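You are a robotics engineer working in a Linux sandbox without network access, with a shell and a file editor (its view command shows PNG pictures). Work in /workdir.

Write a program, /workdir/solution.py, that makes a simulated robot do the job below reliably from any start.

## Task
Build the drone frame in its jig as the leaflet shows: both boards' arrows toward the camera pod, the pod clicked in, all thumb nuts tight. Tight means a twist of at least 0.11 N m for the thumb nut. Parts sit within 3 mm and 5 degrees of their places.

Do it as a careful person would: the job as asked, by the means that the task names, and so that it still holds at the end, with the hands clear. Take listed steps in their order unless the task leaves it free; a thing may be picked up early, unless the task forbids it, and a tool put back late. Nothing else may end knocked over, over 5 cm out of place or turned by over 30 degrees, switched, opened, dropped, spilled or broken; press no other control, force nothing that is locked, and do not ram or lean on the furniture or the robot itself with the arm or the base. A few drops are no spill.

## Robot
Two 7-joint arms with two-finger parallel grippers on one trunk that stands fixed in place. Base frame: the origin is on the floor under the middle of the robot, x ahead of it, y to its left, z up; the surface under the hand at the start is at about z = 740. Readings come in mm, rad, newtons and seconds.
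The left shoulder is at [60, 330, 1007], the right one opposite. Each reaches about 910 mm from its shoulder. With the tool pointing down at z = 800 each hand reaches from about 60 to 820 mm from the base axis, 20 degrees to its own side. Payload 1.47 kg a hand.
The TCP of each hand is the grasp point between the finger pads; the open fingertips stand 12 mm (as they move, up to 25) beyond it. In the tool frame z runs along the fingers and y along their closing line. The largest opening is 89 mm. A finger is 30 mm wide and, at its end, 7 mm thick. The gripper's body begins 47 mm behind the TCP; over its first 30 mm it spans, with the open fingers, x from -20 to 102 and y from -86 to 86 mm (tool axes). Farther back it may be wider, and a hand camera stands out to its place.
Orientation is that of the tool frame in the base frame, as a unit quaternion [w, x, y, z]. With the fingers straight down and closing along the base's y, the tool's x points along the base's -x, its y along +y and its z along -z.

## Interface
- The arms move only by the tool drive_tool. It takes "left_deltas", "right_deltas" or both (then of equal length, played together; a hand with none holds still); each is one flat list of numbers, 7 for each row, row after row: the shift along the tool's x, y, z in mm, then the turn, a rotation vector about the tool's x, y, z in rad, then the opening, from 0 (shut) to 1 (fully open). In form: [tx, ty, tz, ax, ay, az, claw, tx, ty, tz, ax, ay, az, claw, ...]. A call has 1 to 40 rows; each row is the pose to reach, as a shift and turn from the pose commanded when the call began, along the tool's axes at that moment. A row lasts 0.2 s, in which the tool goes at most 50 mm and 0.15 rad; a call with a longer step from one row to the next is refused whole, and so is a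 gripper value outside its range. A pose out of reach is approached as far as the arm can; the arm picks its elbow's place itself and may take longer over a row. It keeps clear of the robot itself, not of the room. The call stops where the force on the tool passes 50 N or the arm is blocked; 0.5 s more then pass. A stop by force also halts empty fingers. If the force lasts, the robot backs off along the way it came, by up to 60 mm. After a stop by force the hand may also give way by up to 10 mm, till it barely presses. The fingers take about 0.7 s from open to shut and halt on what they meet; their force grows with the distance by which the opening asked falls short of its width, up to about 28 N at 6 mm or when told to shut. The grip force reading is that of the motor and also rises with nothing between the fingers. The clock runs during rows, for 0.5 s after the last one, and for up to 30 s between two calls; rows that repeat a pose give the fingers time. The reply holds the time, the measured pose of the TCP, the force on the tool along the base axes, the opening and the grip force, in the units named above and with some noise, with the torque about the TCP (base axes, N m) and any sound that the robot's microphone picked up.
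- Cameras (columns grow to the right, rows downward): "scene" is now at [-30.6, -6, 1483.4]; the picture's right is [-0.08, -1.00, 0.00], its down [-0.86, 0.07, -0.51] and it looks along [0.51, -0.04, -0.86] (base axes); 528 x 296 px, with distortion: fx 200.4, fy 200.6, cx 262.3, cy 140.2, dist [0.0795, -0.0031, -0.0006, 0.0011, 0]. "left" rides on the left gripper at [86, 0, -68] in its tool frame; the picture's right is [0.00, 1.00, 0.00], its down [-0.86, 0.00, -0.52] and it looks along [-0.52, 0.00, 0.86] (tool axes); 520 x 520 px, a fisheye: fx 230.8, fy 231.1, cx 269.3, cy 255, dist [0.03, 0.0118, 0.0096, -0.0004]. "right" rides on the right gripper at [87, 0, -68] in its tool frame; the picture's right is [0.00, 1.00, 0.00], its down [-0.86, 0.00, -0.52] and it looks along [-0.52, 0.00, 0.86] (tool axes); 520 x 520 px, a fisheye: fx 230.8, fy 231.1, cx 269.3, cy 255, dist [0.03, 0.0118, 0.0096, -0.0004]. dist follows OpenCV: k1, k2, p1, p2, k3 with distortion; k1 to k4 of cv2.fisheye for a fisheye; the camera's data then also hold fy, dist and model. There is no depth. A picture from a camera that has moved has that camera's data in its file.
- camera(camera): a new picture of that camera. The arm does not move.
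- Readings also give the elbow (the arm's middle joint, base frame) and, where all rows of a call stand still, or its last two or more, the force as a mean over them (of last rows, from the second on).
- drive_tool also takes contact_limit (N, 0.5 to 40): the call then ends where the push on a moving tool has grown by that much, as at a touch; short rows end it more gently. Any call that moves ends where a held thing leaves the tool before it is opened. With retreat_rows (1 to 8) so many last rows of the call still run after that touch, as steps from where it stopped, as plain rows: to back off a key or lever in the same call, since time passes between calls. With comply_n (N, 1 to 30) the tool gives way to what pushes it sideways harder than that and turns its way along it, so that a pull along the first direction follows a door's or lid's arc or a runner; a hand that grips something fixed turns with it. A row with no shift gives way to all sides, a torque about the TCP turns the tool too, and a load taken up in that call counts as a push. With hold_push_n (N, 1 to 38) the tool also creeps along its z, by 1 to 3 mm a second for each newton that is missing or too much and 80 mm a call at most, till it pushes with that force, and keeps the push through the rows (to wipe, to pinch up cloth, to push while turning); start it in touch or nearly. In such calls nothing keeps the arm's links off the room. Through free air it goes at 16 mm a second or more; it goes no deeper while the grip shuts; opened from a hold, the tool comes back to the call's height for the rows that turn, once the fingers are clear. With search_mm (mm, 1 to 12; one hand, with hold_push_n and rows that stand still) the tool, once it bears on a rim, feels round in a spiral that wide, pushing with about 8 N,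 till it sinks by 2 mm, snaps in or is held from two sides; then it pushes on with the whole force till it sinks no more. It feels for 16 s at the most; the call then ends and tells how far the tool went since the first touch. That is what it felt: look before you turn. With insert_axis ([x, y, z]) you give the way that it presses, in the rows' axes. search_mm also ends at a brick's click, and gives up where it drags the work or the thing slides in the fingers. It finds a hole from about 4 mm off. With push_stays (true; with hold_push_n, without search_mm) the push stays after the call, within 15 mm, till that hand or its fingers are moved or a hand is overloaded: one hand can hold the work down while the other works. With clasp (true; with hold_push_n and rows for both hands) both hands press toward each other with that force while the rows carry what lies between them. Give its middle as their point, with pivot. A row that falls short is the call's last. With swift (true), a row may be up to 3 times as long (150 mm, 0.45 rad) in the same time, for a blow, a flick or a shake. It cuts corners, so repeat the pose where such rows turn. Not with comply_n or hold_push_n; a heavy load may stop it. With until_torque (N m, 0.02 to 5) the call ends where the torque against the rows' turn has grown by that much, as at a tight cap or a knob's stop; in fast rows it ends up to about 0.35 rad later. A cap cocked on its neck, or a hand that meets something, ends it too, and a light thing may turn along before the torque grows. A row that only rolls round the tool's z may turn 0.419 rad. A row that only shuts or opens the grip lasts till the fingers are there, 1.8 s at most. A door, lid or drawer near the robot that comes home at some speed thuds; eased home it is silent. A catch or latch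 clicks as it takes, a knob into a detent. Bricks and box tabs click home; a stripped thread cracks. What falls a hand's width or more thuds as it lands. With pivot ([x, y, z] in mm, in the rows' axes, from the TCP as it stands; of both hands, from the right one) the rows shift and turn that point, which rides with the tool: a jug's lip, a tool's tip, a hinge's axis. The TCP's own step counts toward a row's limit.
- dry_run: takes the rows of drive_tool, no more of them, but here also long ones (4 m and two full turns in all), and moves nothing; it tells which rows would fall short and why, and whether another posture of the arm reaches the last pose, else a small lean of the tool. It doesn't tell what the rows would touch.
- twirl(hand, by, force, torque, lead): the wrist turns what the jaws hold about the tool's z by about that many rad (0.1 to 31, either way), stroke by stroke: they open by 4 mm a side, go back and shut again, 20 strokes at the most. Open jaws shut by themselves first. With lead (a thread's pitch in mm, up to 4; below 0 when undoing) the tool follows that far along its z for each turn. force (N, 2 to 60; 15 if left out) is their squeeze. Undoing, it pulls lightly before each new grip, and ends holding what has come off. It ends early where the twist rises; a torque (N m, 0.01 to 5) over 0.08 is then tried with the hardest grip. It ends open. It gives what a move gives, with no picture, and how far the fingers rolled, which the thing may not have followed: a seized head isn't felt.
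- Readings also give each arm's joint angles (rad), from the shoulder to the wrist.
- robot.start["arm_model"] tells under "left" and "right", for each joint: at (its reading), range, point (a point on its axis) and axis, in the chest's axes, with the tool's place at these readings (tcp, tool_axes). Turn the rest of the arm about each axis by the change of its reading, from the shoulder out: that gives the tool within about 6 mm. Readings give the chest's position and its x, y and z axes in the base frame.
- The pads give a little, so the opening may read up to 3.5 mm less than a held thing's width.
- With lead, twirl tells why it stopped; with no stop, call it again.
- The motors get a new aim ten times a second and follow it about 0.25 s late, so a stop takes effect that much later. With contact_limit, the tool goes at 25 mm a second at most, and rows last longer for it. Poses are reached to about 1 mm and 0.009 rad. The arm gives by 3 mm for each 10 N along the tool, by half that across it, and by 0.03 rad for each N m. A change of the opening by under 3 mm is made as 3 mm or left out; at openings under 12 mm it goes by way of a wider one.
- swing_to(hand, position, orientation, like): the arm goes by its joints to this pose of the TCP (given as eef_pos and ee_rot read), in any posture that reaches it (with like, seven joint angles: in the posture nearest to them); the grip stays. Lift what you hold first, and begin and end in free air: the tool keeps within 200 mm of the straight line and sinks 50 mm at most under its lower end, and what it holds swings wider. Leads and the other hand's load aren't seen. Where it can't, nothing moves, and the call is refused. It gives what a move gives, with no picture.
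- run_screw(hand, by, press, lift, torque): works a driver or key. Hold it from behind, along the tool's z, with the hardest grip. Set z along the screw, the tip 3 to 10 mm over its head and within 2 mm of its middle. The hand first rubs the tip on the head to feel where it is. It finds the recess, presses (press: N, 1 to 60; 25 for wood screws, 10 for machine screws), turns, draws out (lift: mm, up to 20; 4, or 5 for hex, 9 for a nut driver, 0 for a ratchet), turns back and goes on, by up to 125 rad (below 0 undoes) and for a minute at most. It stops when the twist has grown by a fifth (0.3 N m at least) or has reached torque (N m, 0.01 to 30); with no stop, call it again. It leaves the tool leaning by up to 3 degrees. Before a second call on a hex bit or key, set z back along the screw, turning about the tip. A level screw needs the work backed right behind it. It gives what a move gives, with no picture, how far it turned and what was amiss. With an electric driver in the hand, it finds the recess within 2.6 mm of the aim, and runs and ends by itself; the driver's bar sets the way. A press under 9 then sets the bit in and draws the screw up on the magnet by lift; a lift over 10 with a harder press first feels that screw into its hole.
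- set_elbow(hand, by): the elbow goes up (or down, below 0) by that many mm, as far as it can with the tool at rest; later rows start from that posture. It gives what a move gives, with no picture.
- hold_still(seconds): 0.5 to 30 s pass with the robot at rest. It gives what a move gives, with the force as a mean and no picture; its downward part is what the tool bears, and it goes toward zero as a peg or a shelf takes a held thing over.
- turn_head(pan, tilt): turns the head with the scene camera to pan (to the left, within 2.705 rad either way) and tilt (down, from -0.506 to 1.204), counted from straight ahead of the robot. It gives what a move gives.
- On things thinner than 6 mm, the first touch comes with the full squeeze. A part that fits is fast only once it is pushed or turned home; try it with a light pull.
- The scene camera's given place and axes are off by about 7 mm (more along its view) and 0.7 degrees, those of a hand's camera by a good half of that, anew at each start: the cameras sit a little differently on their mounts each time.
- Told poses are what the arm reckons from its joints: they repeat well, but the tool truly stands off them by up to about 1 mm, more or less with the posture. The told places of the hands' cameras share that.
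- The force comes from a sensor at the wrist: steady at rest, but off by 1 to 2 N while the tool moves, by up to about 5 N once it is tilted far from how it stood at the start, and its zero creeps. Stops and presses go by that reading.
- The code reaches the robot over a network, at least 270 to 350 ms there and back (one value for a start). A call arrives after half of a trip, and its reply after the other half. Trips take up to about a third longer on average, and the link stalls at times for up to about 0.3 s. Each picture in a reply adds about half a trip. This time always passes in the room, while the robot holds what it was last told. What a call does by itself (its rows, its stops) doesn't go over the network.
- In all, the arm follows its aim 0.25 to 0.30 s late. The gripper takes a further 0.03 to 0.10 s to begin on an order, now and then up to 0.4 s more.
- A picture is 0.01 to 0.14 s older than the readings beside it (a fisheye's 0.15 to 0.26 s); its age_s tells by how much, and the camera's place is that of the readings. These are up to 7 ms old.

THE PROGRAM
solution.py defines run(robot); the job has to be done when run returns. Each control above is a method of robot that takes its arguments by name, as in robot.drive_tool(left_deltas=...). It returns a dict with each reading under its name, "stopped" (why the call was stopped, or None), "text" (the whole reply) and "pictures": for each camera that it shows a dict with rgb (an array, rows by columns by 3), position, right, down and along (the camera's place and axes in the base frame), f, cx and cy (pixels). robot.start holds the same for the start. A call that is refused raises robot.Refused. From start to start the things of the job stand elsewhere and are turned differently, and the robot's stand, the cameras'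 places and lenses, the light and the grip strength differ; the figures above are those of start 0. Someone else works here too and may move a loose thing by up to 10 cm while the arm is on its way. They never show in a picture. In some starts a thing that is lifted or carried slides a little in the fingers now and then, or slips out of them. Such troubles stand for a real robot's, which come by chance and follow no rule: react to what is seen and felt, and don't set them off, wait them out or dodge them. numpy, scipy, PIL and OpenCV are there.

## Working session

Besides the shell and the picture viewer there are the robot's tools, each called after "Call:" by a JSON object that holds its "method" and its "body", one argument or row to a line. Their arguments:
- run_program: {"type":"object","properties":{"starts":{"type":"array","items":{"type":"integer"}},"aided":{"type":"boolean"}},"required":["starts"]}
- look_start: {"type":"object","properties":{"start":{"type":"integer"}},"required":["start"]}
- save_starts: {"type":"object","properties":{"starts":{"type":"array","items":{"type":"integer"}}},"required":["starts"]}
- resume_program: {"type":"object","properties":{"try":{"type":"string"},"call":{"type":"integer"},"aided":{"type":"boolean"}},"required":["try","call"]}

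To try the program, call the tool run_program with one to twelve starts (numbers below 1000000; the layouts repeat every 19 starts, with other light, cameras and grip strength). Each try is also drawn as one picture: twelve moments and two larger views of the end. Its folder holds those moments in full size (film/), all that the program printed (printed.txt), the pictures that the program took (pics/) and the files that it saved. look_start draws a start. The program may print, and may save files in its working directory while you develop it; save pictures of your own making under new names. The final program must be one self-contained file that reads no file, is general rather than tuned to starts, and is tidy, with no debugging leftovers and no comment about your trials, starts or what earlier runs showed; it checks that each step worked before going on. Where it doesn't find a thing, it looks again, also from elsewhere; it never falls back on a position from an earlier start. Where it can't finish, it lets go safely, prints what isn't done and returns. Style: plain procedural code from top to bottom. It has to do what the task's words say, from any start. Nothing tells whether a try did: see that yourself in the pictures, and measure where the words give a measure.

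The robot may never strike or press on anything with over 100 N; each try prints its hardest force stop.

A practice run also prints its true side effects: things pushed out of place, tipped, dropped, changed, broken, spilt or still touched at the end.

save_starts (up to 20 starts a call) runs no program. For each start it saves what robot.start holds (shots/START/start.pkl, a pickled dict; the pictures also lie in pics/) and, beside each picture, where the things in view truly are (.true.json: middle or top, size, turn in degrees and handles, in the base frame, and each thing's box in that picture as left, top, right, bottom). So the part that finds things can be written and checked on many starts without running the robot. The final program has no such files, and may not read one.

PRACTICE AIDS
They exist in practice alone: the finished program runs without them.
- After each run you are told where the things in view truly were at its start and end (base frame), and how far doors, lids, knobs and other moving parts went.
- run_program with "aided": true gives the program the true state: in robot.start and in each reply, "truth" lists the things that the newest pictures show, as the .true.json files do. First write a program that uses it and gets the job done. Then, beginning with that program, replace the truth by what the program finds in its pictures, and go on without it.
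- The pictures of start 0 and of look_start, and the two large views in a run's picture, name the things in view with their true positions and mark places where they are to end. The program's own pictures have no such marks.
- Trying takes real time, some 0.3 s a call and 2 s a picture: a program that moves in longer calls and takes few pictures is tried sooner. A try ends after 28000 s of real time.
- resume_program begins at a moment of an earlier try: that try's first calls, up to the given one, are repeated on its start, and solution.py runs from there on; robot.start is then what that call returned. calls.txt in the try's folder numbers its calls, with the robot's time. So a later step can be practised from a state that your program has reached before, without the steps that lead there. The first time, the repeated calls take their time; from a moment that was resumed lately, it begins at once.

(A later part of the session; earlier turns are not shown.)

```bash
cd /workdir; cat dev/s8_work.py; cat dev/log.py
```

```text
# ---------------------------------------------------------------- taking a part and putting it on

HOVER = 36.0                    # how far over a grasp the hand looks at the part once more


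def viewpoint(hand, tool, attempt):
    """A pose at the travelling height that shows what lies under the tool's pose, another for each attempt."""
    shifts = [(-60, 0, 0), (-30, 50, 0), (-30, -50, 0), (0, 45, 0), (0, -45, 0), (50, 0, 0), (0, 0, 0)]
    poses = [raised(tool @ frame(shift)) for shift in shifts[attempt % 3:] + shifts]
    return next((pose for pose in poses if within_reach(hand, pose)), raised(tool))


def rise(hand, opening=None):
    """Lifts the hand to the travelling height, slowly at first. True if nothing stopped it."""
    start = STATE[hand]["aim"]
    clear = shifted(start, (0, 0, 16))
    return drive(hand, line(start, clear, 8) + line(clear, raised(clear), 25), opening)


def touch_down(hand, goal, force, step=5.0):
    """Lowers the hand to goal or onto what is in the way. Returns how far short it ends."""
    go(hand, goal, step=step, rest=1, contact_limit=force)
    return tool_pose(hand)[2, 3] - goal[2, 3]


def holds(plan):
    return abs(width_of(plan["hand"]) - plan["grip"]["widths"][0]) < 3.0


def loose_near(kind, part, distance):
    return [pose for pose in STATE["loose"][kind] if apart(middle_of(kind, pose), middle_of(kind, part)) < distance]


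def forget(kind, part):
    STATE["loose"][kind] = [pose for pose in STATE["loose"][kind] if not any(pose is gone for gone in loose_near(kind, part, 9))]


def approach(plan, part, seat, attempt):
    """Looks at a part from above. Returns a new plan by what is there now, with the view and the part, or None."""
    kind = plan["kind"]
    for _ in range(2):
        hand, middle = plan["hand"], middle_of(kind, part)
        use(hand)
        fly(hand, viewpoint(hand, plan["tool"], attempt), OPEN)
        view = look(hand)
        for other in KIT:
            if other == kind or KIT[other]["tall"]:
                update(other, [view])
        near = loose_near(kind, part, 15)
        if not any(pose is part for pose in near): note('changed', kind, pp(part), '->', [pp(p) for p in near or STATE["loose"][kind]])  # dev
        if not near:
            return None
        part = min(near, key=lambda pose: apart(middle_of(kind, pose), middle))
        plan = plan_for(kind, part, seat, [view])
        if plan is None or plan["hand"] == hand:
            break
    return plan and dict(plan, view=view, loose=part)


def take(plan):
    """Grasps the part as planned and lifts it. True if the hand holds it."""
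    kind, hand, grip, part = plan["kind"], plan["hand"], plan["grip"], plan["loose"]
    width, opening, _ = grip["widths"]
    use(hand)
    note('take', kind, hand, pp(plan['part']), 'x', grip['x'], 'yaw', round(grip['yaw'] / DEG), 'lean', round(grip['lean'] / DEG), 'cost', plan['cost'], 'rest' * (plan['seat'] is None))  # dev
    if not fly(hand, shifted(plan["tool"], (0, 0, HOVER)), opening):
        STATE["failed"].append(plan["tool"])
        note('  no hover')  # dev
        return False
    views = [plan["view"], look(hand)]
    pose = levelled(kind, refine(kind, plan["part"], views)[0], views)
    share, count = agreement(views[1:], SHAPES[kind], pose)
    note('  seen', pp(pose), share, count, agreement(views[:1], SHAPES[kind], pose)[0])  # dev
    keep(what='seen', kind=kind, pose=pose, plan={k: v for k, v in plan.items() if k != 'view'})  # dev
    if kind in STATE["toppled"]:
        update(kind, views)
    if any(on_side(other) != on_side(pose) for other in loose_near(kind, pose, 9)):
        return False
    if share < KIT[kind]["sure"] - 0.1 or apart(middle_of(kind, pose), middle_of(kind, part)) > 10:
        STATE["failed"].append(plan["tool"])
        return False
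    if kind == "thumb nut" and kind in STATE["toppled"] and not collar_of(kind, pose).any():
        STATE["collar"] = (middle_of(kind, pose), find_collar(views[1], pose))
        if not suits(kind, grip, pose):
            return False
    tool = grasp_pose(pose, grip)
    go(hand, shifted(tool, (0, 0, HOVER - 6)), step=10)
    feel = 2.5 * (tip_height(tool, pose, grip) > grip["tips"][0] + 0.2 and grip["tips"][1] < 4)
    growth = max(0.0, tip_depth(width) - tip_depth(opening))
    touch_down(hand, shifted(tool, (0, 0, -feel - growth * (feel > 0))), 5)
    if feel or STATE["reading"]["stopped"] or force_on(hand)[2] > 2.5:
        tool = shifted(tool, (0, 0, tool_pose(hand)[2, 3] - tool[2, 3] + growth + 0.2))
        note('  touched, tips', tip_height(tool, pose, grip), force_on(hand), 'feel', feel)  # dev
        if tip_height(tool, pose, grip) > grip["tips"][1] + feel / 2:
            STATE["failed"].append(tool)
            return False
        go(hand, tool)
    go(hand, tool, width - 8 if width > 22 else 0.0)
    note('  shut', width_of(hand), force_on(hand), 'tips', tip_height(tool_pose(hand), pose, grip))  # dev
    if not holds(plan) or width_of(hand) > width + 1.2 + 0.3 * len(STATE["failed"]):
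        STATE["failed"].append(tool)
        go(hand, tool, opening)
        return False
    centred = tool @ frame((inverse(tool) @ tool_pose(hand))[:3, 3] * [1, 0, 1])
    plan["held"] = plan["taken"] = inverse(centred) @ pose @ grip["settle"]
    forget(kind, part)
    forget(kind, pose)
    STATE.update(held=plan, failed=[], collar=np.zeros((2, 3)))
    return rise(hand, 0.0) and holds(plan)


def find_held(plan, view):
    """Finds how the part lies in the fingers, where it may have slid or swung. True if the picture shows it."""
    kind, tips = plan["kind"], view["tool"] @ frame((0, 0, 20))
    spread = np.array([0.7, 0.4, 2.5, 0.04 if kind == "motor arm" else 0.005, 0.015, 0.01 * (KIT[kind]["turns"] < 24)])

    def tried(x, z, swing, doubt, reaches):
        guess = tips @ twist([x, 0, z, 0, swing * DEG, 0]) @ inverse(tips) @ view["tool"] @ plan["taken"]
        pose = fit([view], SHAPES[kind], guess, doubt, reaches, tips)
        share, count = agreement([view], SHAPES[kind], pose)
        moved = np.abs(untwist(inverse(tips) @ pose @ inverse(plan["taken"]) @ frame((0, 0, 20))))
        return pose, share * min(1.0, count / 20) - moved @ [0.008, 0, 0.003, 0, 0.12, 0]

    pose, share = tried(0, 0, 0, spread, (4, 2.5, 1.5))
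    if share < 0.72:
        slips = [tried(x, z, swing, spread * [5, 1, 1.5, 1, 6, 1], (6, 4, 2.5, 1.5))
                 for x in (0, -7, 7) for z in (0, 5, 10) for swing in (0, -6, 6, -13, 13, -22, 22, -33, 33)]
        slips = [slip for slip in slips if pixels_apart(view, carry(pose, CLOUDS[kind]), carry(slip[0], CLOUDS[kind])) > 3]
        pose, share = max([(pose, share + 0.08)] + slips, key=lambda result: result[1])
    note('  in hand', untwist(inverse(tips) @ pose @ inverse(plan['taken']) @ frame((0, 0, 20))) * [1, 1, 1, 57.3, 57.3, 57.3], share, 'g', STATE['reading'][plan['hand'] + '_grip_force'])  # dev
    if share > 0.5:
        plan["held"] = inverse(view["tool"]) @ pose
    return share > 0.5


def find_frame(views):
    """Finds the frame, which has some play in the jig, by its bottom plate and bolts or else by its top plate."""
    plate, seat, reaches = "bottom plate", frame(), (3, 2, 1.5)
    if not missing("top plate"):
        plate, seat, reaches = "top plate", KIT["top plate"]["seats"][0], (6, 4, 2.5, 1.5)
    STATE["finder"], plan = views[0]["hand"], STATE["held"]
    STATE["frame"] = shifted(STATE["frame"], (0, 0, STATE[STATE["finder"]]["level"] - STATE["frame"][2, 3]))
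    parts = [(kind, STATE["frame"] @ pose) for kind, pose in STATE["mounted"] if kind != plate]
    views = [covered(view, parts + ([(plan["kind"], view["tool"] @ plan["held"])] if plan else [])) for view in views]
    STATE["frame"] = fit(views, SHAPES[plate], STATE["frame"] @ seat, (1.2, 1.2, 0, 0, 0, 0.012), reaches) @ inverse(seat)
    note('  frame', untwist(inverse(STATE['jig']) @ STATE['frame'])[[0, 1, 5]] * [1, 1, 57.3], agreement(views, SHAPES[plate], STATE['frame'] @ seat))  # dev


def goal_of(plan):
    return release_pose(plan, STATE["frame"] @ plan["target"])


def above_entry(plan):
    """The tool's pose with the held part just clear of what it is to be lowered onto."""
    gap = 14.0 if plan["seat"] is None else KIT[plan["kind"]]["entry"] - plan["seat"][2, 3]
    return shifted(STATE["frame"] @ plan["target"] @ inverse(plan["held"]), (0, 0, gap + 6))


def feasible(plan):
    return pose_cost(plan["hand"], goal_of(plan), plan["grip"]["widths"], obstacles()) < 40


def redirect(plan, seat):
    """Plans anew for the part as it lies in the fingers: to the seat if one is given and it can be done, else to rest."""
    points, kind = obstacles(), plan["kind"]
    best = None if seat is None else cheapest([dict(plan, cost=0.0)], STATE["frame"] @ seat, seat, points)
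    for held in (plan["held"], plan["taken"]):
        if best is None or best["cost"] > 40:
            rests = [cheapest([dict(plan, cost=0.0, held=held)], place, None, points) for place in resting_places(kind, None)]
            best = min(filter(None, rests), key=lambda rest: rest["cost"], default=None)
    plan.update(best or dict(seat=None, held=plan["taken"], target=inverse(STATE["frame"]) @ plan["part"] @ plan["grip"]["settle"]))
    note('  redirected', 'rest' * (plan['seat'] is None), pp(goal_of(plan)))  # dev


def press_down(hand, force, rows=4, **options):
    drive(hand, [STATE[hand]["aim"]] * rows, hold_push_n=force, insert_axis=(-STATE[hand]["aim"][2, :3]).tolist(), **options)


def line_up(plan):
    """Carries the held part to just above its target, checking how it lies in the fingers. True if it is there."""
    hand = plan["hand"]
    if plan["grip"]["stance"] != "foot":
        return fly(hand, above_entry(plan)) and holds(plan)
    for over in (raised(goal_of(plan)), None, None):
        if not fly(hand, above_entry(plan) if over is None else over) or not holds(plan):
            return False
        view = look(hand)
        seen = holds(plan) and find_held(plan, view)
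        if over is not None:
            find_frame([view])
        if plan["seat"] is None:
            return holds(plan) and (feasible(plan) or not seen) and fly(hand, above_entry(plan))
        if not seen or not feasible(plan):
            return False
        if np.linalg.norm(untwist(inverse(STATE[hand]["aim"]) @ above_entry(plan)) * [1, 1, 1, 50, 50, 50]) < 3:
            break
    keep(what='put', plan={k: v for k, v in plan.items() if k != 'view'}, frame=STATE['frame'], jig=STATE['jig'])  # dev
    return go(hand, above_entry(plan), step=3)


def click_in(plan):
    """Pushes the pod into its clips. True once it has clicked."""
    hand, goal, STATE["heard"] = plan["hand"], goal_of(plan), ""
    if touch_down(hand, shifted(goal, (0, 0, -3)), 12, 3) > 5.5 and "snap" not in STATE["heard"]:
        press_down(hand, 12, search_mm=3)
        note('  pod search', tool_pose(hand)[:3, 3] - goal[:3, 3], force_on(hand), STATE['heard'], STATE['reading']['stopped'])  # dev
    for force in (18, 26, 34):
        if "snap" not in STATE["heard"]:
            press_down(hand, force, 10)
        note('  pod', force, tool_pose(hand)[:3, 3] - goal[:3, 3], force_on(hand), STATE['heard'])  # dev
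    return "snap" in STATE["heard"]


def lower(plan):
    """Lowers the held part onto its target, feeling for the holes if it lands on the bolts' tips. True if it is down."""
    kind, hand, goal = plan["kind"], plan["hand"], goal_of(plan)
    if plan["seat"] is None:
        touch_down(hand, goal, 6, 4)
        return holds(plan)
    if kind == "camera pod":
        return click_in(plan)
    allowed = min(14.0, (above_entry(plan)[2, 3] - 8.5 - goal[2, 3]) / 2)
    short = touch_down(hand, goal, 10, 4)
    note('  down', tool_pose(hand)[:3, 3] - goal[:3, 3], force_on(hand), 'T' * bool(STATE['reading']['stopped']))  # dev
    if short > allowed and holds(plan):
        press_down(hand, 8, search_mm=3)
        short = tool_pose(hand)[2, 3] - goal[2, 3]
        note('  search', tool_pose(hand)[:3, 3] - goal[:3, 3], force_on(hand), STATE['reading']['stopped'])  # dev
    return holds(plan) and short < allowed


def deliver(plan):
    """Puts the held part on its seat, or else down at rest, and lets it go. False if it is lost on the way."""
    hand = plan["hand"]
    for attempt in range(5):
        if line_up(plan) and lower(plan):
            go(hand, STATE[hand]["aim"], plan["grip"]["widths"][2])
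            STATE["held"] = None
            rise(hand)
            return True
        if not holds(plan) or not rise(hand) and not holds(plan):
            return False
        redirect(plan, plan["seat"] if attempt < 2 else None)
    raise GiveUp("the %s could not be put down" % plan["kind"])


def press_home(plan):
    """Presses a board that hangs on its bolts down with the shut fingertips."""
    hand, seat = plan["hand"], STATE["frame"] @ plan["target"]
    tool = tool_at(seat[:3, 3] + [0, 0, 6 + tip_depth(0)], heading_of(goal_of(plan)))
    if fly(hand, raised(tool), 0.0) and fly(hand, shifted(tool, (0, 0, 30))):
        touch_down(hand, tool, 8, 4)
    rise(hand)


def seated(plan):
    """Checks that the part that was let go lies on its seat, with more looks if the first leaves a doubt."""
    kind, hand, views = plan["kind"], plan["hand"], []
    for attempt in range(3):
        if attempt:
            fly(hand, viewpoint(hand, goal_of(plan), attempt), OPEN)
        views.append(look(hand))
        find_frame(views[-1:])
        target = STATE["frame"] @ plan["target"]
        fits = [fit(views, SHAPES[kind], shifted(target, (0, 0, z)), (0.7, 0.7, 3, 0.01, 0.01, 0.04 * (KIT[kind]["turns"] < 24)))
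                for z in (0, 6, 12)]
        shares = [agreement(views, SHAPES[kind], pose)[0] - 0.01 * abs(pose[2, 3] - target[2, 3]) for pose in fits]
        height = fits[np.argmax(shares)][2, 3] - target[2, 3]
        note('  seated', untwist(inverse(target) @ fits[np.argmax(shares)]) * [1, 1, 1, 57.3, 57.3, 57.3], max(shares))  # dev
        if max(shares) > 0.45 and height < 3.5:
            return True
        if attempt == 1 and "controller" in kind and max(shares) > 0.45:
            press_home(plan)
            views = []
    return max(shares) > 0.25


def mount_one(kind, attempt):
    """One try to bring one part of a kind onto the frame, or at least to a place from where that can be done."""
    task = next_task(kind)
    if attempt > 1 or task is None:
        STATE["toppled"].add(kind)
    if task is None:
        for hand in HANDS:
            survey(hand, 1 + attempt)
        return
    hand = task[0]["hand"]
    if hand != STATE["finder"] and task[0]["seat"] is not None:
        use(hand)
        fly(hand, raised(goal_of(task[0])), OPEN)
        find_frame([look(hand)])
    plan = approach(*task, attempt)
    if plan is None:
        return
    hand, taken = plan["hand"], take(plan)
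    delivered = taken and deliver(plan)
    if delivered and plan["seat"] is None:
        STATE["loose"][kind].append(STATE["frame"] @ plan["target"])
        return
    if delivered:
        STATE["mounted"].append((kind, plan["seat"]))
        if seated(plan):
            return
        STATE["mounted"].pop()
    note('  UNSEATED' if delivered else '  LOST' if STATE['held'] else '  NOT TAKEN', pp(tool_pose(hand)), STATE['reading']['stopped'])  # dev
    lost, STATE["held"] = delivered or STATE["held"], None
    rise(hand)
    if lost:
        STATE["toppled"].add(kind)
        fly(hand, viewpoint(hand, STATE[hand]["aim"], 0), OPEN)
        update(kind, [look(hand)])


import pickle as _pickle, time as _time
np.set_printoptions(precision=2, suppress=True, linewidth=200)
_LOG = []
_NOTES = open('notes.txt', 'w')
class _Logged:
    def __init__(self, robot):
        self._r = robot; self.start = robot.start; self.Refused = robot.Refused; self.n = 0
    def __getattr__(self, name):
        def f(**kw):
            import sys
            fr = sys._getframe(1); stack = []
            while fr is not None and len(stack) < 9:
                stack.append(fr.f_code.co_name); fr = fr.f_back
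            t0 = _time.time()
            try:
                r = getattr(self._r, name)(**kw)
            except self._r.Refused as e:
                _LOG.append(dict(name=name, kw=kw, refused=str(e), stack=stack)); raise
            self.n += 1
            e = dict(name=name, kw=kw, stack=stack, n=self.n, real=_time.time() - t0, wall=_time.time(), reply={k: v for k, v in r.items() if k != 'pictures'})
            if name == 'camera':
                h = kw['camera']; p = dict(r['pictures'][h])
                p['png'] = cv2.imencode('.png', np.ascontiguousarray(p.pop('rgb')), [cv2.IMWRITE_PNG_COMPRESSION, 1])[1]
                e['picture'] = p
                if h in STATE:
                    e['place'] = tool_pose(h)[:3, 3]; e['width'] = width_of(h); e['mount'] = STATE[h]['mount'].copy()
                    e['jig'] = STATE.get('jig')
            _LOG.append(e)
            return r
        return f
def note(*a):
    r = STATE.get('robot')
    def f(x):
        if isinstance(x, tuple): return '(' + ' '.join(str(f(y)) for y in x) + ')'
        return np.round(x, 2) if isinstance(x, (float, np.floating, np.ndarray)) else x
    print('[%s %.0fs]' % (getattr(r, 'n', '?'), STATE['reading'].get('t', 0)), *[f(x) for x in a], file=_NOTES, flush=True)
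def keep(**kw):
    _LOG.append(dict(name='keep', n=STATE['robot'].n, **kw))
def pp(T):
    return '(%.1f %.1f %.1f | %.1f t%.1f)' % (*T[:3, 3], np.degrees(yaw_of(T)), np.degrees(tilt_of(T)))
_run = run
def run(robot):
    t = _time.time()
    try:
        _run(_Logged(robot))
    finally:
        _pickle.dump(_LOG, open('log.pkl', 'wb'))
        print('real %.0f s, began %s' % (_time.time() - t, _time.strftime('%H:%M:%S', _time.gmtime(t))))
```

```bash
cd /workdir; mkdir -p dev/bak3; cp dev/s[0-9]_*.py dev/bak3/; cat > dev/mkfinal.sh <<'EOF'
cd /workdir; cat dev/s[0-9]_*.py | grep -v '  # dev$' > dev/final.py
EOF
sh dev/mkfinal.sh; cp dev/final.py dev/final_before.py; wc dev/final.py; awk 'length>120' dev/final.py | wc -l; awk 'length>130' dev/final.py | wc -l
cat > dev/lint.py <<'EOF'
import ast, sys, builtins
src = open(sys.argv[1]).read(); tree = ast.parse(src)
top = {}
for n in tree.body:
    if isinstance(n, (ast.FunctionDef, ast.ClassDef)): top[n.name] = n
    elif isinstance(n, ast.Assign):
        for t in n.targets:
            for m in ast.walk(t):
                if isinstance(m, ast.Name): top[m.id] = n
    elif isinstance(n, (ast.Import, ast.ImportFrom)):
        for a in n.names: top[a.asname or a.name] = n
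loads = [m.id for m in ast.walk(tree) if isinstance(m, ast.Name) and isinstance(m.ctx, ast.Load)]
print('unused top', [k for k in top if k not in loads])
for f in tree.body:
    if isinstance(f, ast.FunctionDef):
        st = {m.id for m in ast.walk(f) if isinstance(m, ast.Name) and isinstance(m.ctx, ast.Store)}
        ar = {m.arg for m in ast.walk(f) if isinstance(m, ast.arg)}
        inner = {m.name for m in ast.walk(f) if isinstance(m, ast.FunctionDef)} | {m.name for m in ast.walk(f) if isinstance(m, ast.ExceptHandler)}
        ld = {m.id for m in ast.walk(f) if isinstance(m, ast.Name) and isinstance(m.ctx, ast.Load)}
        un = (st | ar) - ld - {'_'}
        if un: print(f.name, 'unused', un)
        nd = ld - st - ar - inner - set(top) - set(dir(builtins))
        if nd: print(f.name, 'UNDEFINED', nd)
        sh = (st | ar) & set(top)
        if sh: print(f.name, 'shadows', sh)
EOF
python3 dev/lint.py dev/final.py
```

```text
 1806 11736 88714 dev/final.py
83
27
unused top ['run']
covered shadows {'line'}
shape_edges shadows {'line'}
find_edges shadows {'line'}
crossing shadows {'swing'}
route shadows {'rise'}
blobs unused {'count'}
spots shadows {'line'}
cloud_of shadows {'line'}
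take unused {'count'}
find_held shadows {'swing'}
```

```bash
cd /workdir; for f in dev/s[0-9]_*.py; do awk -v f=$f 'length>120 && !/# dev$/ {print f":"NR": "$0}' $f; done | sed 's#dev/##' | head -150; python3 -c "import black" ; python3 -c "import yapf"; python3 -c "import autopep8"
```

```text
s2_shapes.py:88:     bolts = [drum(size, 0, top, polar(radius, a)) for a in DIAGONALS for size, top, radius in ((2, 50.3, OUTER), (1.5, 30.5, INNER))]
s2_shapes.py:103:     holes = [rim(circle(size, polar(radius, a)), 3, "any", step=1) for a in DIAGONALS for size, radius in ((2.25, OUTER), (1.75, INNER))]
s2_shapes.py:114:     rims = [rim(mirrored(arrow), z, "light", step=1.2, margin=0.8), rim(box(-chip, chip, -chip, chip), z, chip_tone, margin=1)]
s2_shapes.py:120:     half = np.array([(-28.2, 18.3, 4.9), (-26.9, 17.9, 12.9), (20.9, 17.2, 1.3), (26.6, 14, 2.7), (27.4, 8.8, -2.5), (28.6, 10.6, 3.6),
s2_shapes.py:148: FLAT = dict(turns=1, entry=51, middle=(0, 0, 3), tall=False, doubt=(4, 4, 6, 0.03, 0.03, 0.08), slight=(3, 3), sure=0.62)
s2_shapes.py:172:             for x in places for yaw in yaws for lean in (0, -6, 6, -11, 11, -16, 16, -21, 21, -26, -32) if abs(lean) <= steepest]
s2_shapes.py:181:     """Ways to take a part that lies on its side by the drum round centre, and to set it down at a slant from which it rights itself.
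s2_shapes.py:183:     base is the frame on the part, z up, that the grip refers to; settle leads from the part as it is held to how it will stand.
s2_shapes.py:194:         found += [dict(grip, stance="side", base=base, settle=settle, cost=abs(grip["lean"] / DEG - leans[0]) / 5 + abs(further) / 6)
s2_shapes.py:200:     """Ways to take a round part by its ends and lay it down again, for when it lies too close to something to be righted."""
s2_shapes.py:209:     return [dict(grip, stance="head", settle=settle) for grip in grips((-10.5, 0), (0,), (2, 6.5), widths, steepest=6, firm=False)]
s2_shapes.py:216:                   + righting_grips("motor arm", (113.43, 0, 25), 14.5, (16, 21, 11, 6, 0, -6), 25, (4, 11), (28.6, 44, 44))),
s2_shapes.py:222:                    + righting_grips("camera pod", (0, 0, 15), 24, (6, 11, 0, -6), 30, (10, 16), (34.2, 50, 46), (90, 270))),
s2_shapes.py:226:     "thumb nut": (grips((0, -10.5, 10.5), (0,), (1.5, 6.5), (15.5, 28, 24), steepest=16) + shifting_grips("thumb nut", 7.5, (10.5, 24, 22))
s3_vision.py:68:         for x, y0, y1, z0, z1 in ((16, -0.3, 8.5, -44, tip - 1), (16, 0, 13, -44, tip - 17), (20, 2, 42, -60, tip - 38)):
s3_vision.py:80:     seen = np.linalg.norm(project(view, points) - np.array(view["rgb"].shape[1::-1]) / 2, axis=-1) < 0.485 * len(view["rgb"])
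s3_vision.py:92:     pieces += [carry(pose, np.vstack([line["point"] for line in SHAPES[kind]["rims"]])) for kind, pose in parts if SHAPES[kind]["rims"]]
s3_vision.py:94:         cv2.fillConvexPoly(cover, cv2.convexHull(np.round(project(view, points)).astype(np.int32)), float(points[:, 2].max()))
s3_vision.py:158:     keep = in_sight(view, carry(pose, point), tone == "any") & in_sight(view, carry(pose, point + 1.5 * out), tone == "any")
s3_vision.py:160:         keep &= carry(pose, point)[:, 2] > sample(view["cover"], project(view, carry(pose, point))[None], cv2.INTER_NEAREST)[0]
s3_vision.py:167:         return {"point": point, "pixel": pixel, "normal": normal, "found": np.zeros(0, bool), "tone": tone, "strength": np.zeros(0)}
s4_motion.py:20:     STATE.update(robot=robot, reading=robot.start, heard="", mounted=[], loose={kind: [] for kind in KIT}, failed=[], held=None,
s4_motion.py:24:         STATE[hand] = {"aim": tool_pose(hand), "samples": 1, "opening": min(OPEN, width_of(hand)), "mount": MOUNT.copy(),
s4_motion.py:131:     swing = wrap(bearing(hand, wrist_of(end)) - bearing(hand, wrist_of(start))) + SIDE[hand] * (turn_of(hand, end) - turn)
s4_motion.py:145:             @ twist(np.r_[0, 0, 0, leans[0] + (leans[1] - leans[0]) * part]) @ FLIP for part in np.arange(1, count + 1) / count]
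s5_jig.py:24:         if least < area < most and len(pixels) > 5 and apart(middle, view["eye"][:3, 3]) < 1.6 * (view["eye"][2, 3] - z):
s5_jig.py:41:                 votes = [np.sum(np.linalg.norm(clips[:, :2] - polar(80.0, k * np.pi / 2), axis=1) < 40) for k in range(4)]
s5_jig.py:51:             jig = jig_in(make_view(start["pictures"][hand], hand, start[hand + "_eef_pos"], start[hand + "_gripper_width"]))
s6_parts.py:24:             fits = abs(place[2] - z) < 22 and all(miss(other, place) < 1.5 + 0.07 * np.sqrt(most) for other in group + [line])
s6_parts.py:51:         scores.append(sum(answers[name, k][y:y + size, x:x + size] for name, k, (x, y) in zip(tone[chosen], ways, offsets)))
s6_parts.py:55:         poses.append((best[row, column] / 70, frame((*places[row, column, :2], z), yaws[np.argmax([s[row, column] for s in scores])])))
s6_parts.py:63:     costs = [np.linalg.norm(view["eye"][:3, 3] - place) + apart(view["eye"][:3, 3], place) + 500 * np.mean(~in_sight(view, ring))
s6_parts.py:75:         tilts += [(sign * bank, pitch) for bank, pitch in ((90, -4), (90, 4), (70, -4), (120, -2), (135, 2)) for sign in (1, -1)]
s6_parts.py:116:         motors = [motor for motor in spots(views, "red", TABLE + 28, 200 if kind in STATE["toppled"] else 420, 1400) if on_table(motor)]
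s6_parts.py:119:         tilts = [(0, 0)] + [(85, 0), (-85, 0), (0, 110), (0, -105), (0, 25), (0, -25), (25, 0), (-25, 0)] * (kind in STATE["toppled"])
s6_parts.py:121:         return [[frame(place) @ stance @ frame((0, 0, -16)) for stance in stances] for place in spots(views, "orange", TABLE + 20, 700, 4200)]
s6_parts.py:123:         places = spots(views, "purple", TABLE + 16, 60, 520) if kind == "spacer" else spots(views, "yellow", TABLE + 8, 70, 450)
s6_parts.py:124:         stances = [frame()] + [frame(yaw=k * np.pi / 6) @ rolled(np.pi / 2) for k in range(12) if kind in STATE["toppled"]]
s6_parts.py:127:     found = [pose for score, pose in sorted(found, key=lambda match: -match[0]) if score > 0.25 and not on_frame(kind, pose[:3, 3])]
s6_parts.py:129:     stances = [frame()] + [twist([0, 0, 0, *polar(15 * DEG, k * np.pi / 3), 0]) for k in range(6) if kind in STATE["toppled"]]
s6_parts.py:145:         pose = fit(views, SHAPES[kind], guess, doubt, (9, 6, 4, 2.5, 1.5)[KIT[kind]["size"] < 30:], guess @ frame(KIT[kind]["middle"]))
s6_parts.py:184:         guesses = [pose for pose in guesses if on_table(middle_of(kind, pose)) and not on_frame(kind, middle_of(kind, pose))]
s6_parts.py:185:         if guesses and all(apart(middle_of(kind, guesses[0]), middle_of(kind, pose)) > 6 or share < 0.7 for pose, share in found):
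s6_parts.py:188:         if share < KIT[kind]["sure"] or any(apart(middle_of(kind, pose), middle_of(kind, other)) < 9 for other in parts):
s6_parts.py:190:         if kind != "middle plate" or all(refine("top plate", pose @ frame(yaw=a - np.pi / 4), views)[1] < 0.8 for a in DIAGONALS):
s6_parts.py:203:         errors.append(np.sum(np.minimum(np.abs(misfit(view, edges, pose)) + 2 * ~edges["found"], 1.5)) / max(len(edges["found"]), 1))
s6_parts.py:225:         if single and share > KIT[kind]["sure"] and pixels_apart(views[0], carry(pose, CLOUDS[kind]), carry(now, CLOUDS[kind])) < 5:
s6_parts.py:237:     for x, y in ((200, 200), (150, 360), (0, 330), (-110, 250))[::-1 if attempt % 2 else 1] + ((0, 40),) * (attempt > 0):
s7_plan.py:13:         points += [corners[::2]] if len(corners) > 40 else [corners, (corners[:, None] + corners[::5]).reshape(-1, 3) / 2]
s7_plan.py:18: BOLTS = np.array([(*polar(radius, a), z) for a in DIAGONALS for radius, top in ((OUTER, 51), (INNER, 31)) for z in range(top, 0, -10)])
s7_plan.py:23:     return np.vstack([np.zeros((1, 3))] + [carry(pose, CLOUDS[kind]) for kind in KIT for pose in STATE["loose"][kind] if pose is not but])
s7_plan.py:32:     """What speaks against a pose of the tool with its jaws round a part: reach, the wrist's stops, things in the way."""
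s7_plan.py:37:     near = carry(inverse(tool), points[np.abs(points - tool[:3, 3]).max(1) < (125 if tilt_of(tool) < 0.7 else 260)])[:, None]
s7_plan.py:44:     return (NEVER * (gap < -1.9) + 10 * max(0.0, -gap) + 0.6 * max(0.0, 6 - gap) + 0.5 * max(0.0, leaflet) + (tilt_of(tool) / 0.3) ** 2
s7_plan.py:45:             + max(0.0, stretch(hand, tool) - 680) / 20 + 4 * max(0.0, abs(turn_of(hand, tool) - np.pi) - 2.7) + crossing_over ** 2
s7_plan.py:58:     """The height of the jig's plate if a corner of the fingertips is over it, else that of the table or tray under the part."""
s7_plan.py:69:     tool = part @ tool_at((grip["x"], 0, tips[0] + 10 * abs(grip["lean"])), grip["yaw"], grip["lean"]) @ frame((0, 0, -tip_depth(width)))
s7_plan.py:77:     return carry(inverse(part @ grip["base"]) @ tool, [(x, 0, tip_depth(grip["widths"][0])) for x in (-reach, reach)])[:, 2].min()
s7_plan.py:95:     points = carry(tool, np.stack([np.r_[xs, xs], np.r_[ys, -ys], np.full_like(np.r_[xs, xs], tip_depth(widths[0]))], -1))
s7_plan.py:111:     return grip["stance"] == "side" and (pose @ grip["base"])[2, 2] > 0.85 and (pose @ grip["settle"])[:3, 2] @ collar < 0.5
s7_plan.py:160:     return bool(len(points)) and np.linalg.norm(carry(target, CLOUDS[kind])[:, None, :2] - points[:, :2], axis=2).min() < 5
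s7_plan.py:166:     places = [(-86, 0, -2.5)] * small + [(-172, 0, -12.5), (-172, 45, -12.5), (-172, -45, -12.5)] + [(86, 0, -2.5)] * small
s7_plan.py:167:     yaws = (0,) if KIT[kind]["turns"] > 1 else (0, 45, 90, 135, 180, 225, 270, 315) if small else (75, 90, 105, 255, 270, 285)
s7_plan.py:173:         own = [frame((x, y, z - 11), yaw_of(part) + turn * DEG) @ frame((-60, 0, 0)) for turn in (0, -30, 30, 180, 150, 210)]
s7_plan.py:187:             first, second = cheapest(ways, place, None, points), cheapest(grasps(kind, place, points), target, seat, points)
s8_work.py:37:     STATE["loose"][kind] = [pose for pose in STATE["loose"][kind] if not any(pose is gone for gone in loose_near(kind, part, 9))]
s8_work.py:130:         slips = [slip for slip in slips if pixels_apart(view, carry(pose, CLOUDS[kind]), carry(slip[0], CLOUDS[kind])) > 3]
s8_work.py:147:     STATE["frame"] = fit(views, SHAPES[plate], STATE["frame"] @ seat, (1.2, 1.2, 0, 0, 0, 0.012), reaches) @ inverse(seat)
s8_work.py:166:     """Plans anew for the part as it lies in the fingers: to the seat if one is given and it can be done, else to rest."""
s8_work.py:171:             rests = [cheapest([dict(plan, cost=0.0, held=held)], place, None, points) for place in resting_places(kind, None)]
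s8_work.py:173:     plan.update(best or dict(seat=None, held=plan["taken"], target=inverse(STATE["frame"]) @ plan["part"] @ plan["grip"]["settle"]))
s8_work.py:178:     drive(hand, [STATE[hand]["aim"]] * rows, hold_push_n=force, insert_axis=(-STATE[hand]["aim"][2, :3]).tolist(), **options)
s8_work.py:217:     """Lowers the held part onto its target, feeling for the holes if it lands on the bolts' tips. True if it is down."""
s8_work.py:267:         fits = [fit(views, SHAPES[kind], shifted(target, (0, 0, z)), (0.7, 0.7, 3, 0.01, 0.01, 0.04 * (KIT[kind]["turns"] < 24)))
s9_run.py:17:     """The tool's pose round a nut, its fingertips clear of the top plate's pad, with the wrist wound back for a stroke that way."""
s9_run.py:24:     hand = min(HANDS, key=lambda hand: apart(STATE[hand]["shoulder"], (STATE["frame"] @ seat)[:3, 3]) + 60 * STATE[hand]["parked"])
s9_run.py:61:         free = drive(hand, roll(STATE[hand]["aim"], stroke, sink=stroke * LEAD + (STATE["turned"][number] == 0)), until_torque=torque)
s9_run.py:71:     """Turns a nut on in small steps until the wrist bears the twist of a tight one, with some to spare. True if it does."""
s9_run.py:90:     """Looks at the arm on a seat from over its motor. Returns the hand, its grip on the motor, and how far that stands aside."""
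s9_run.py:92:     ways = [(grip["cost"] + pose_cost(hand, grasp_pose(STATE["frame"] @ seat, grip), grip["widths"], points) + STATE[hand]["parked"], hand, grip)
s9_run.py:101:     pose = fit([view], SHAPES["motor arm"], STATE["frame"] @ seat, (0.6, 0.5, 0, 0, 0, 0.05), (8, 6, 4, 2.5, 1.5), pivot)
s9_run.py:103:     return hand, grip, abs(carry(inverse(pivot) @ pose, (113.43, 0, 0))[1]) if agreement([view], SHAPES["motor arm"], pose)[0] > 0.4 else 0.0
s9_run.py:181:         print("Not on the frame:", ", ".join("%d %s" % (missing(kind), kind) for kind in KIT if missing(kind)) or "nothing")Traceback (most recent call last):
  File "<string>", line 1, in <module>
    import black
ModuleNotFoundError: No module named 'black'
Traceback (most recent call last):
  File "<string>", line 1, in <module>
    import yapf
ModuleNotFoundError: No module named 'yapf'
Traceback (most recent call last):
  File "<string>", line 1, in <module>
    import autopep8
ModuleNotFoundError: No module named 'autopep8'
```

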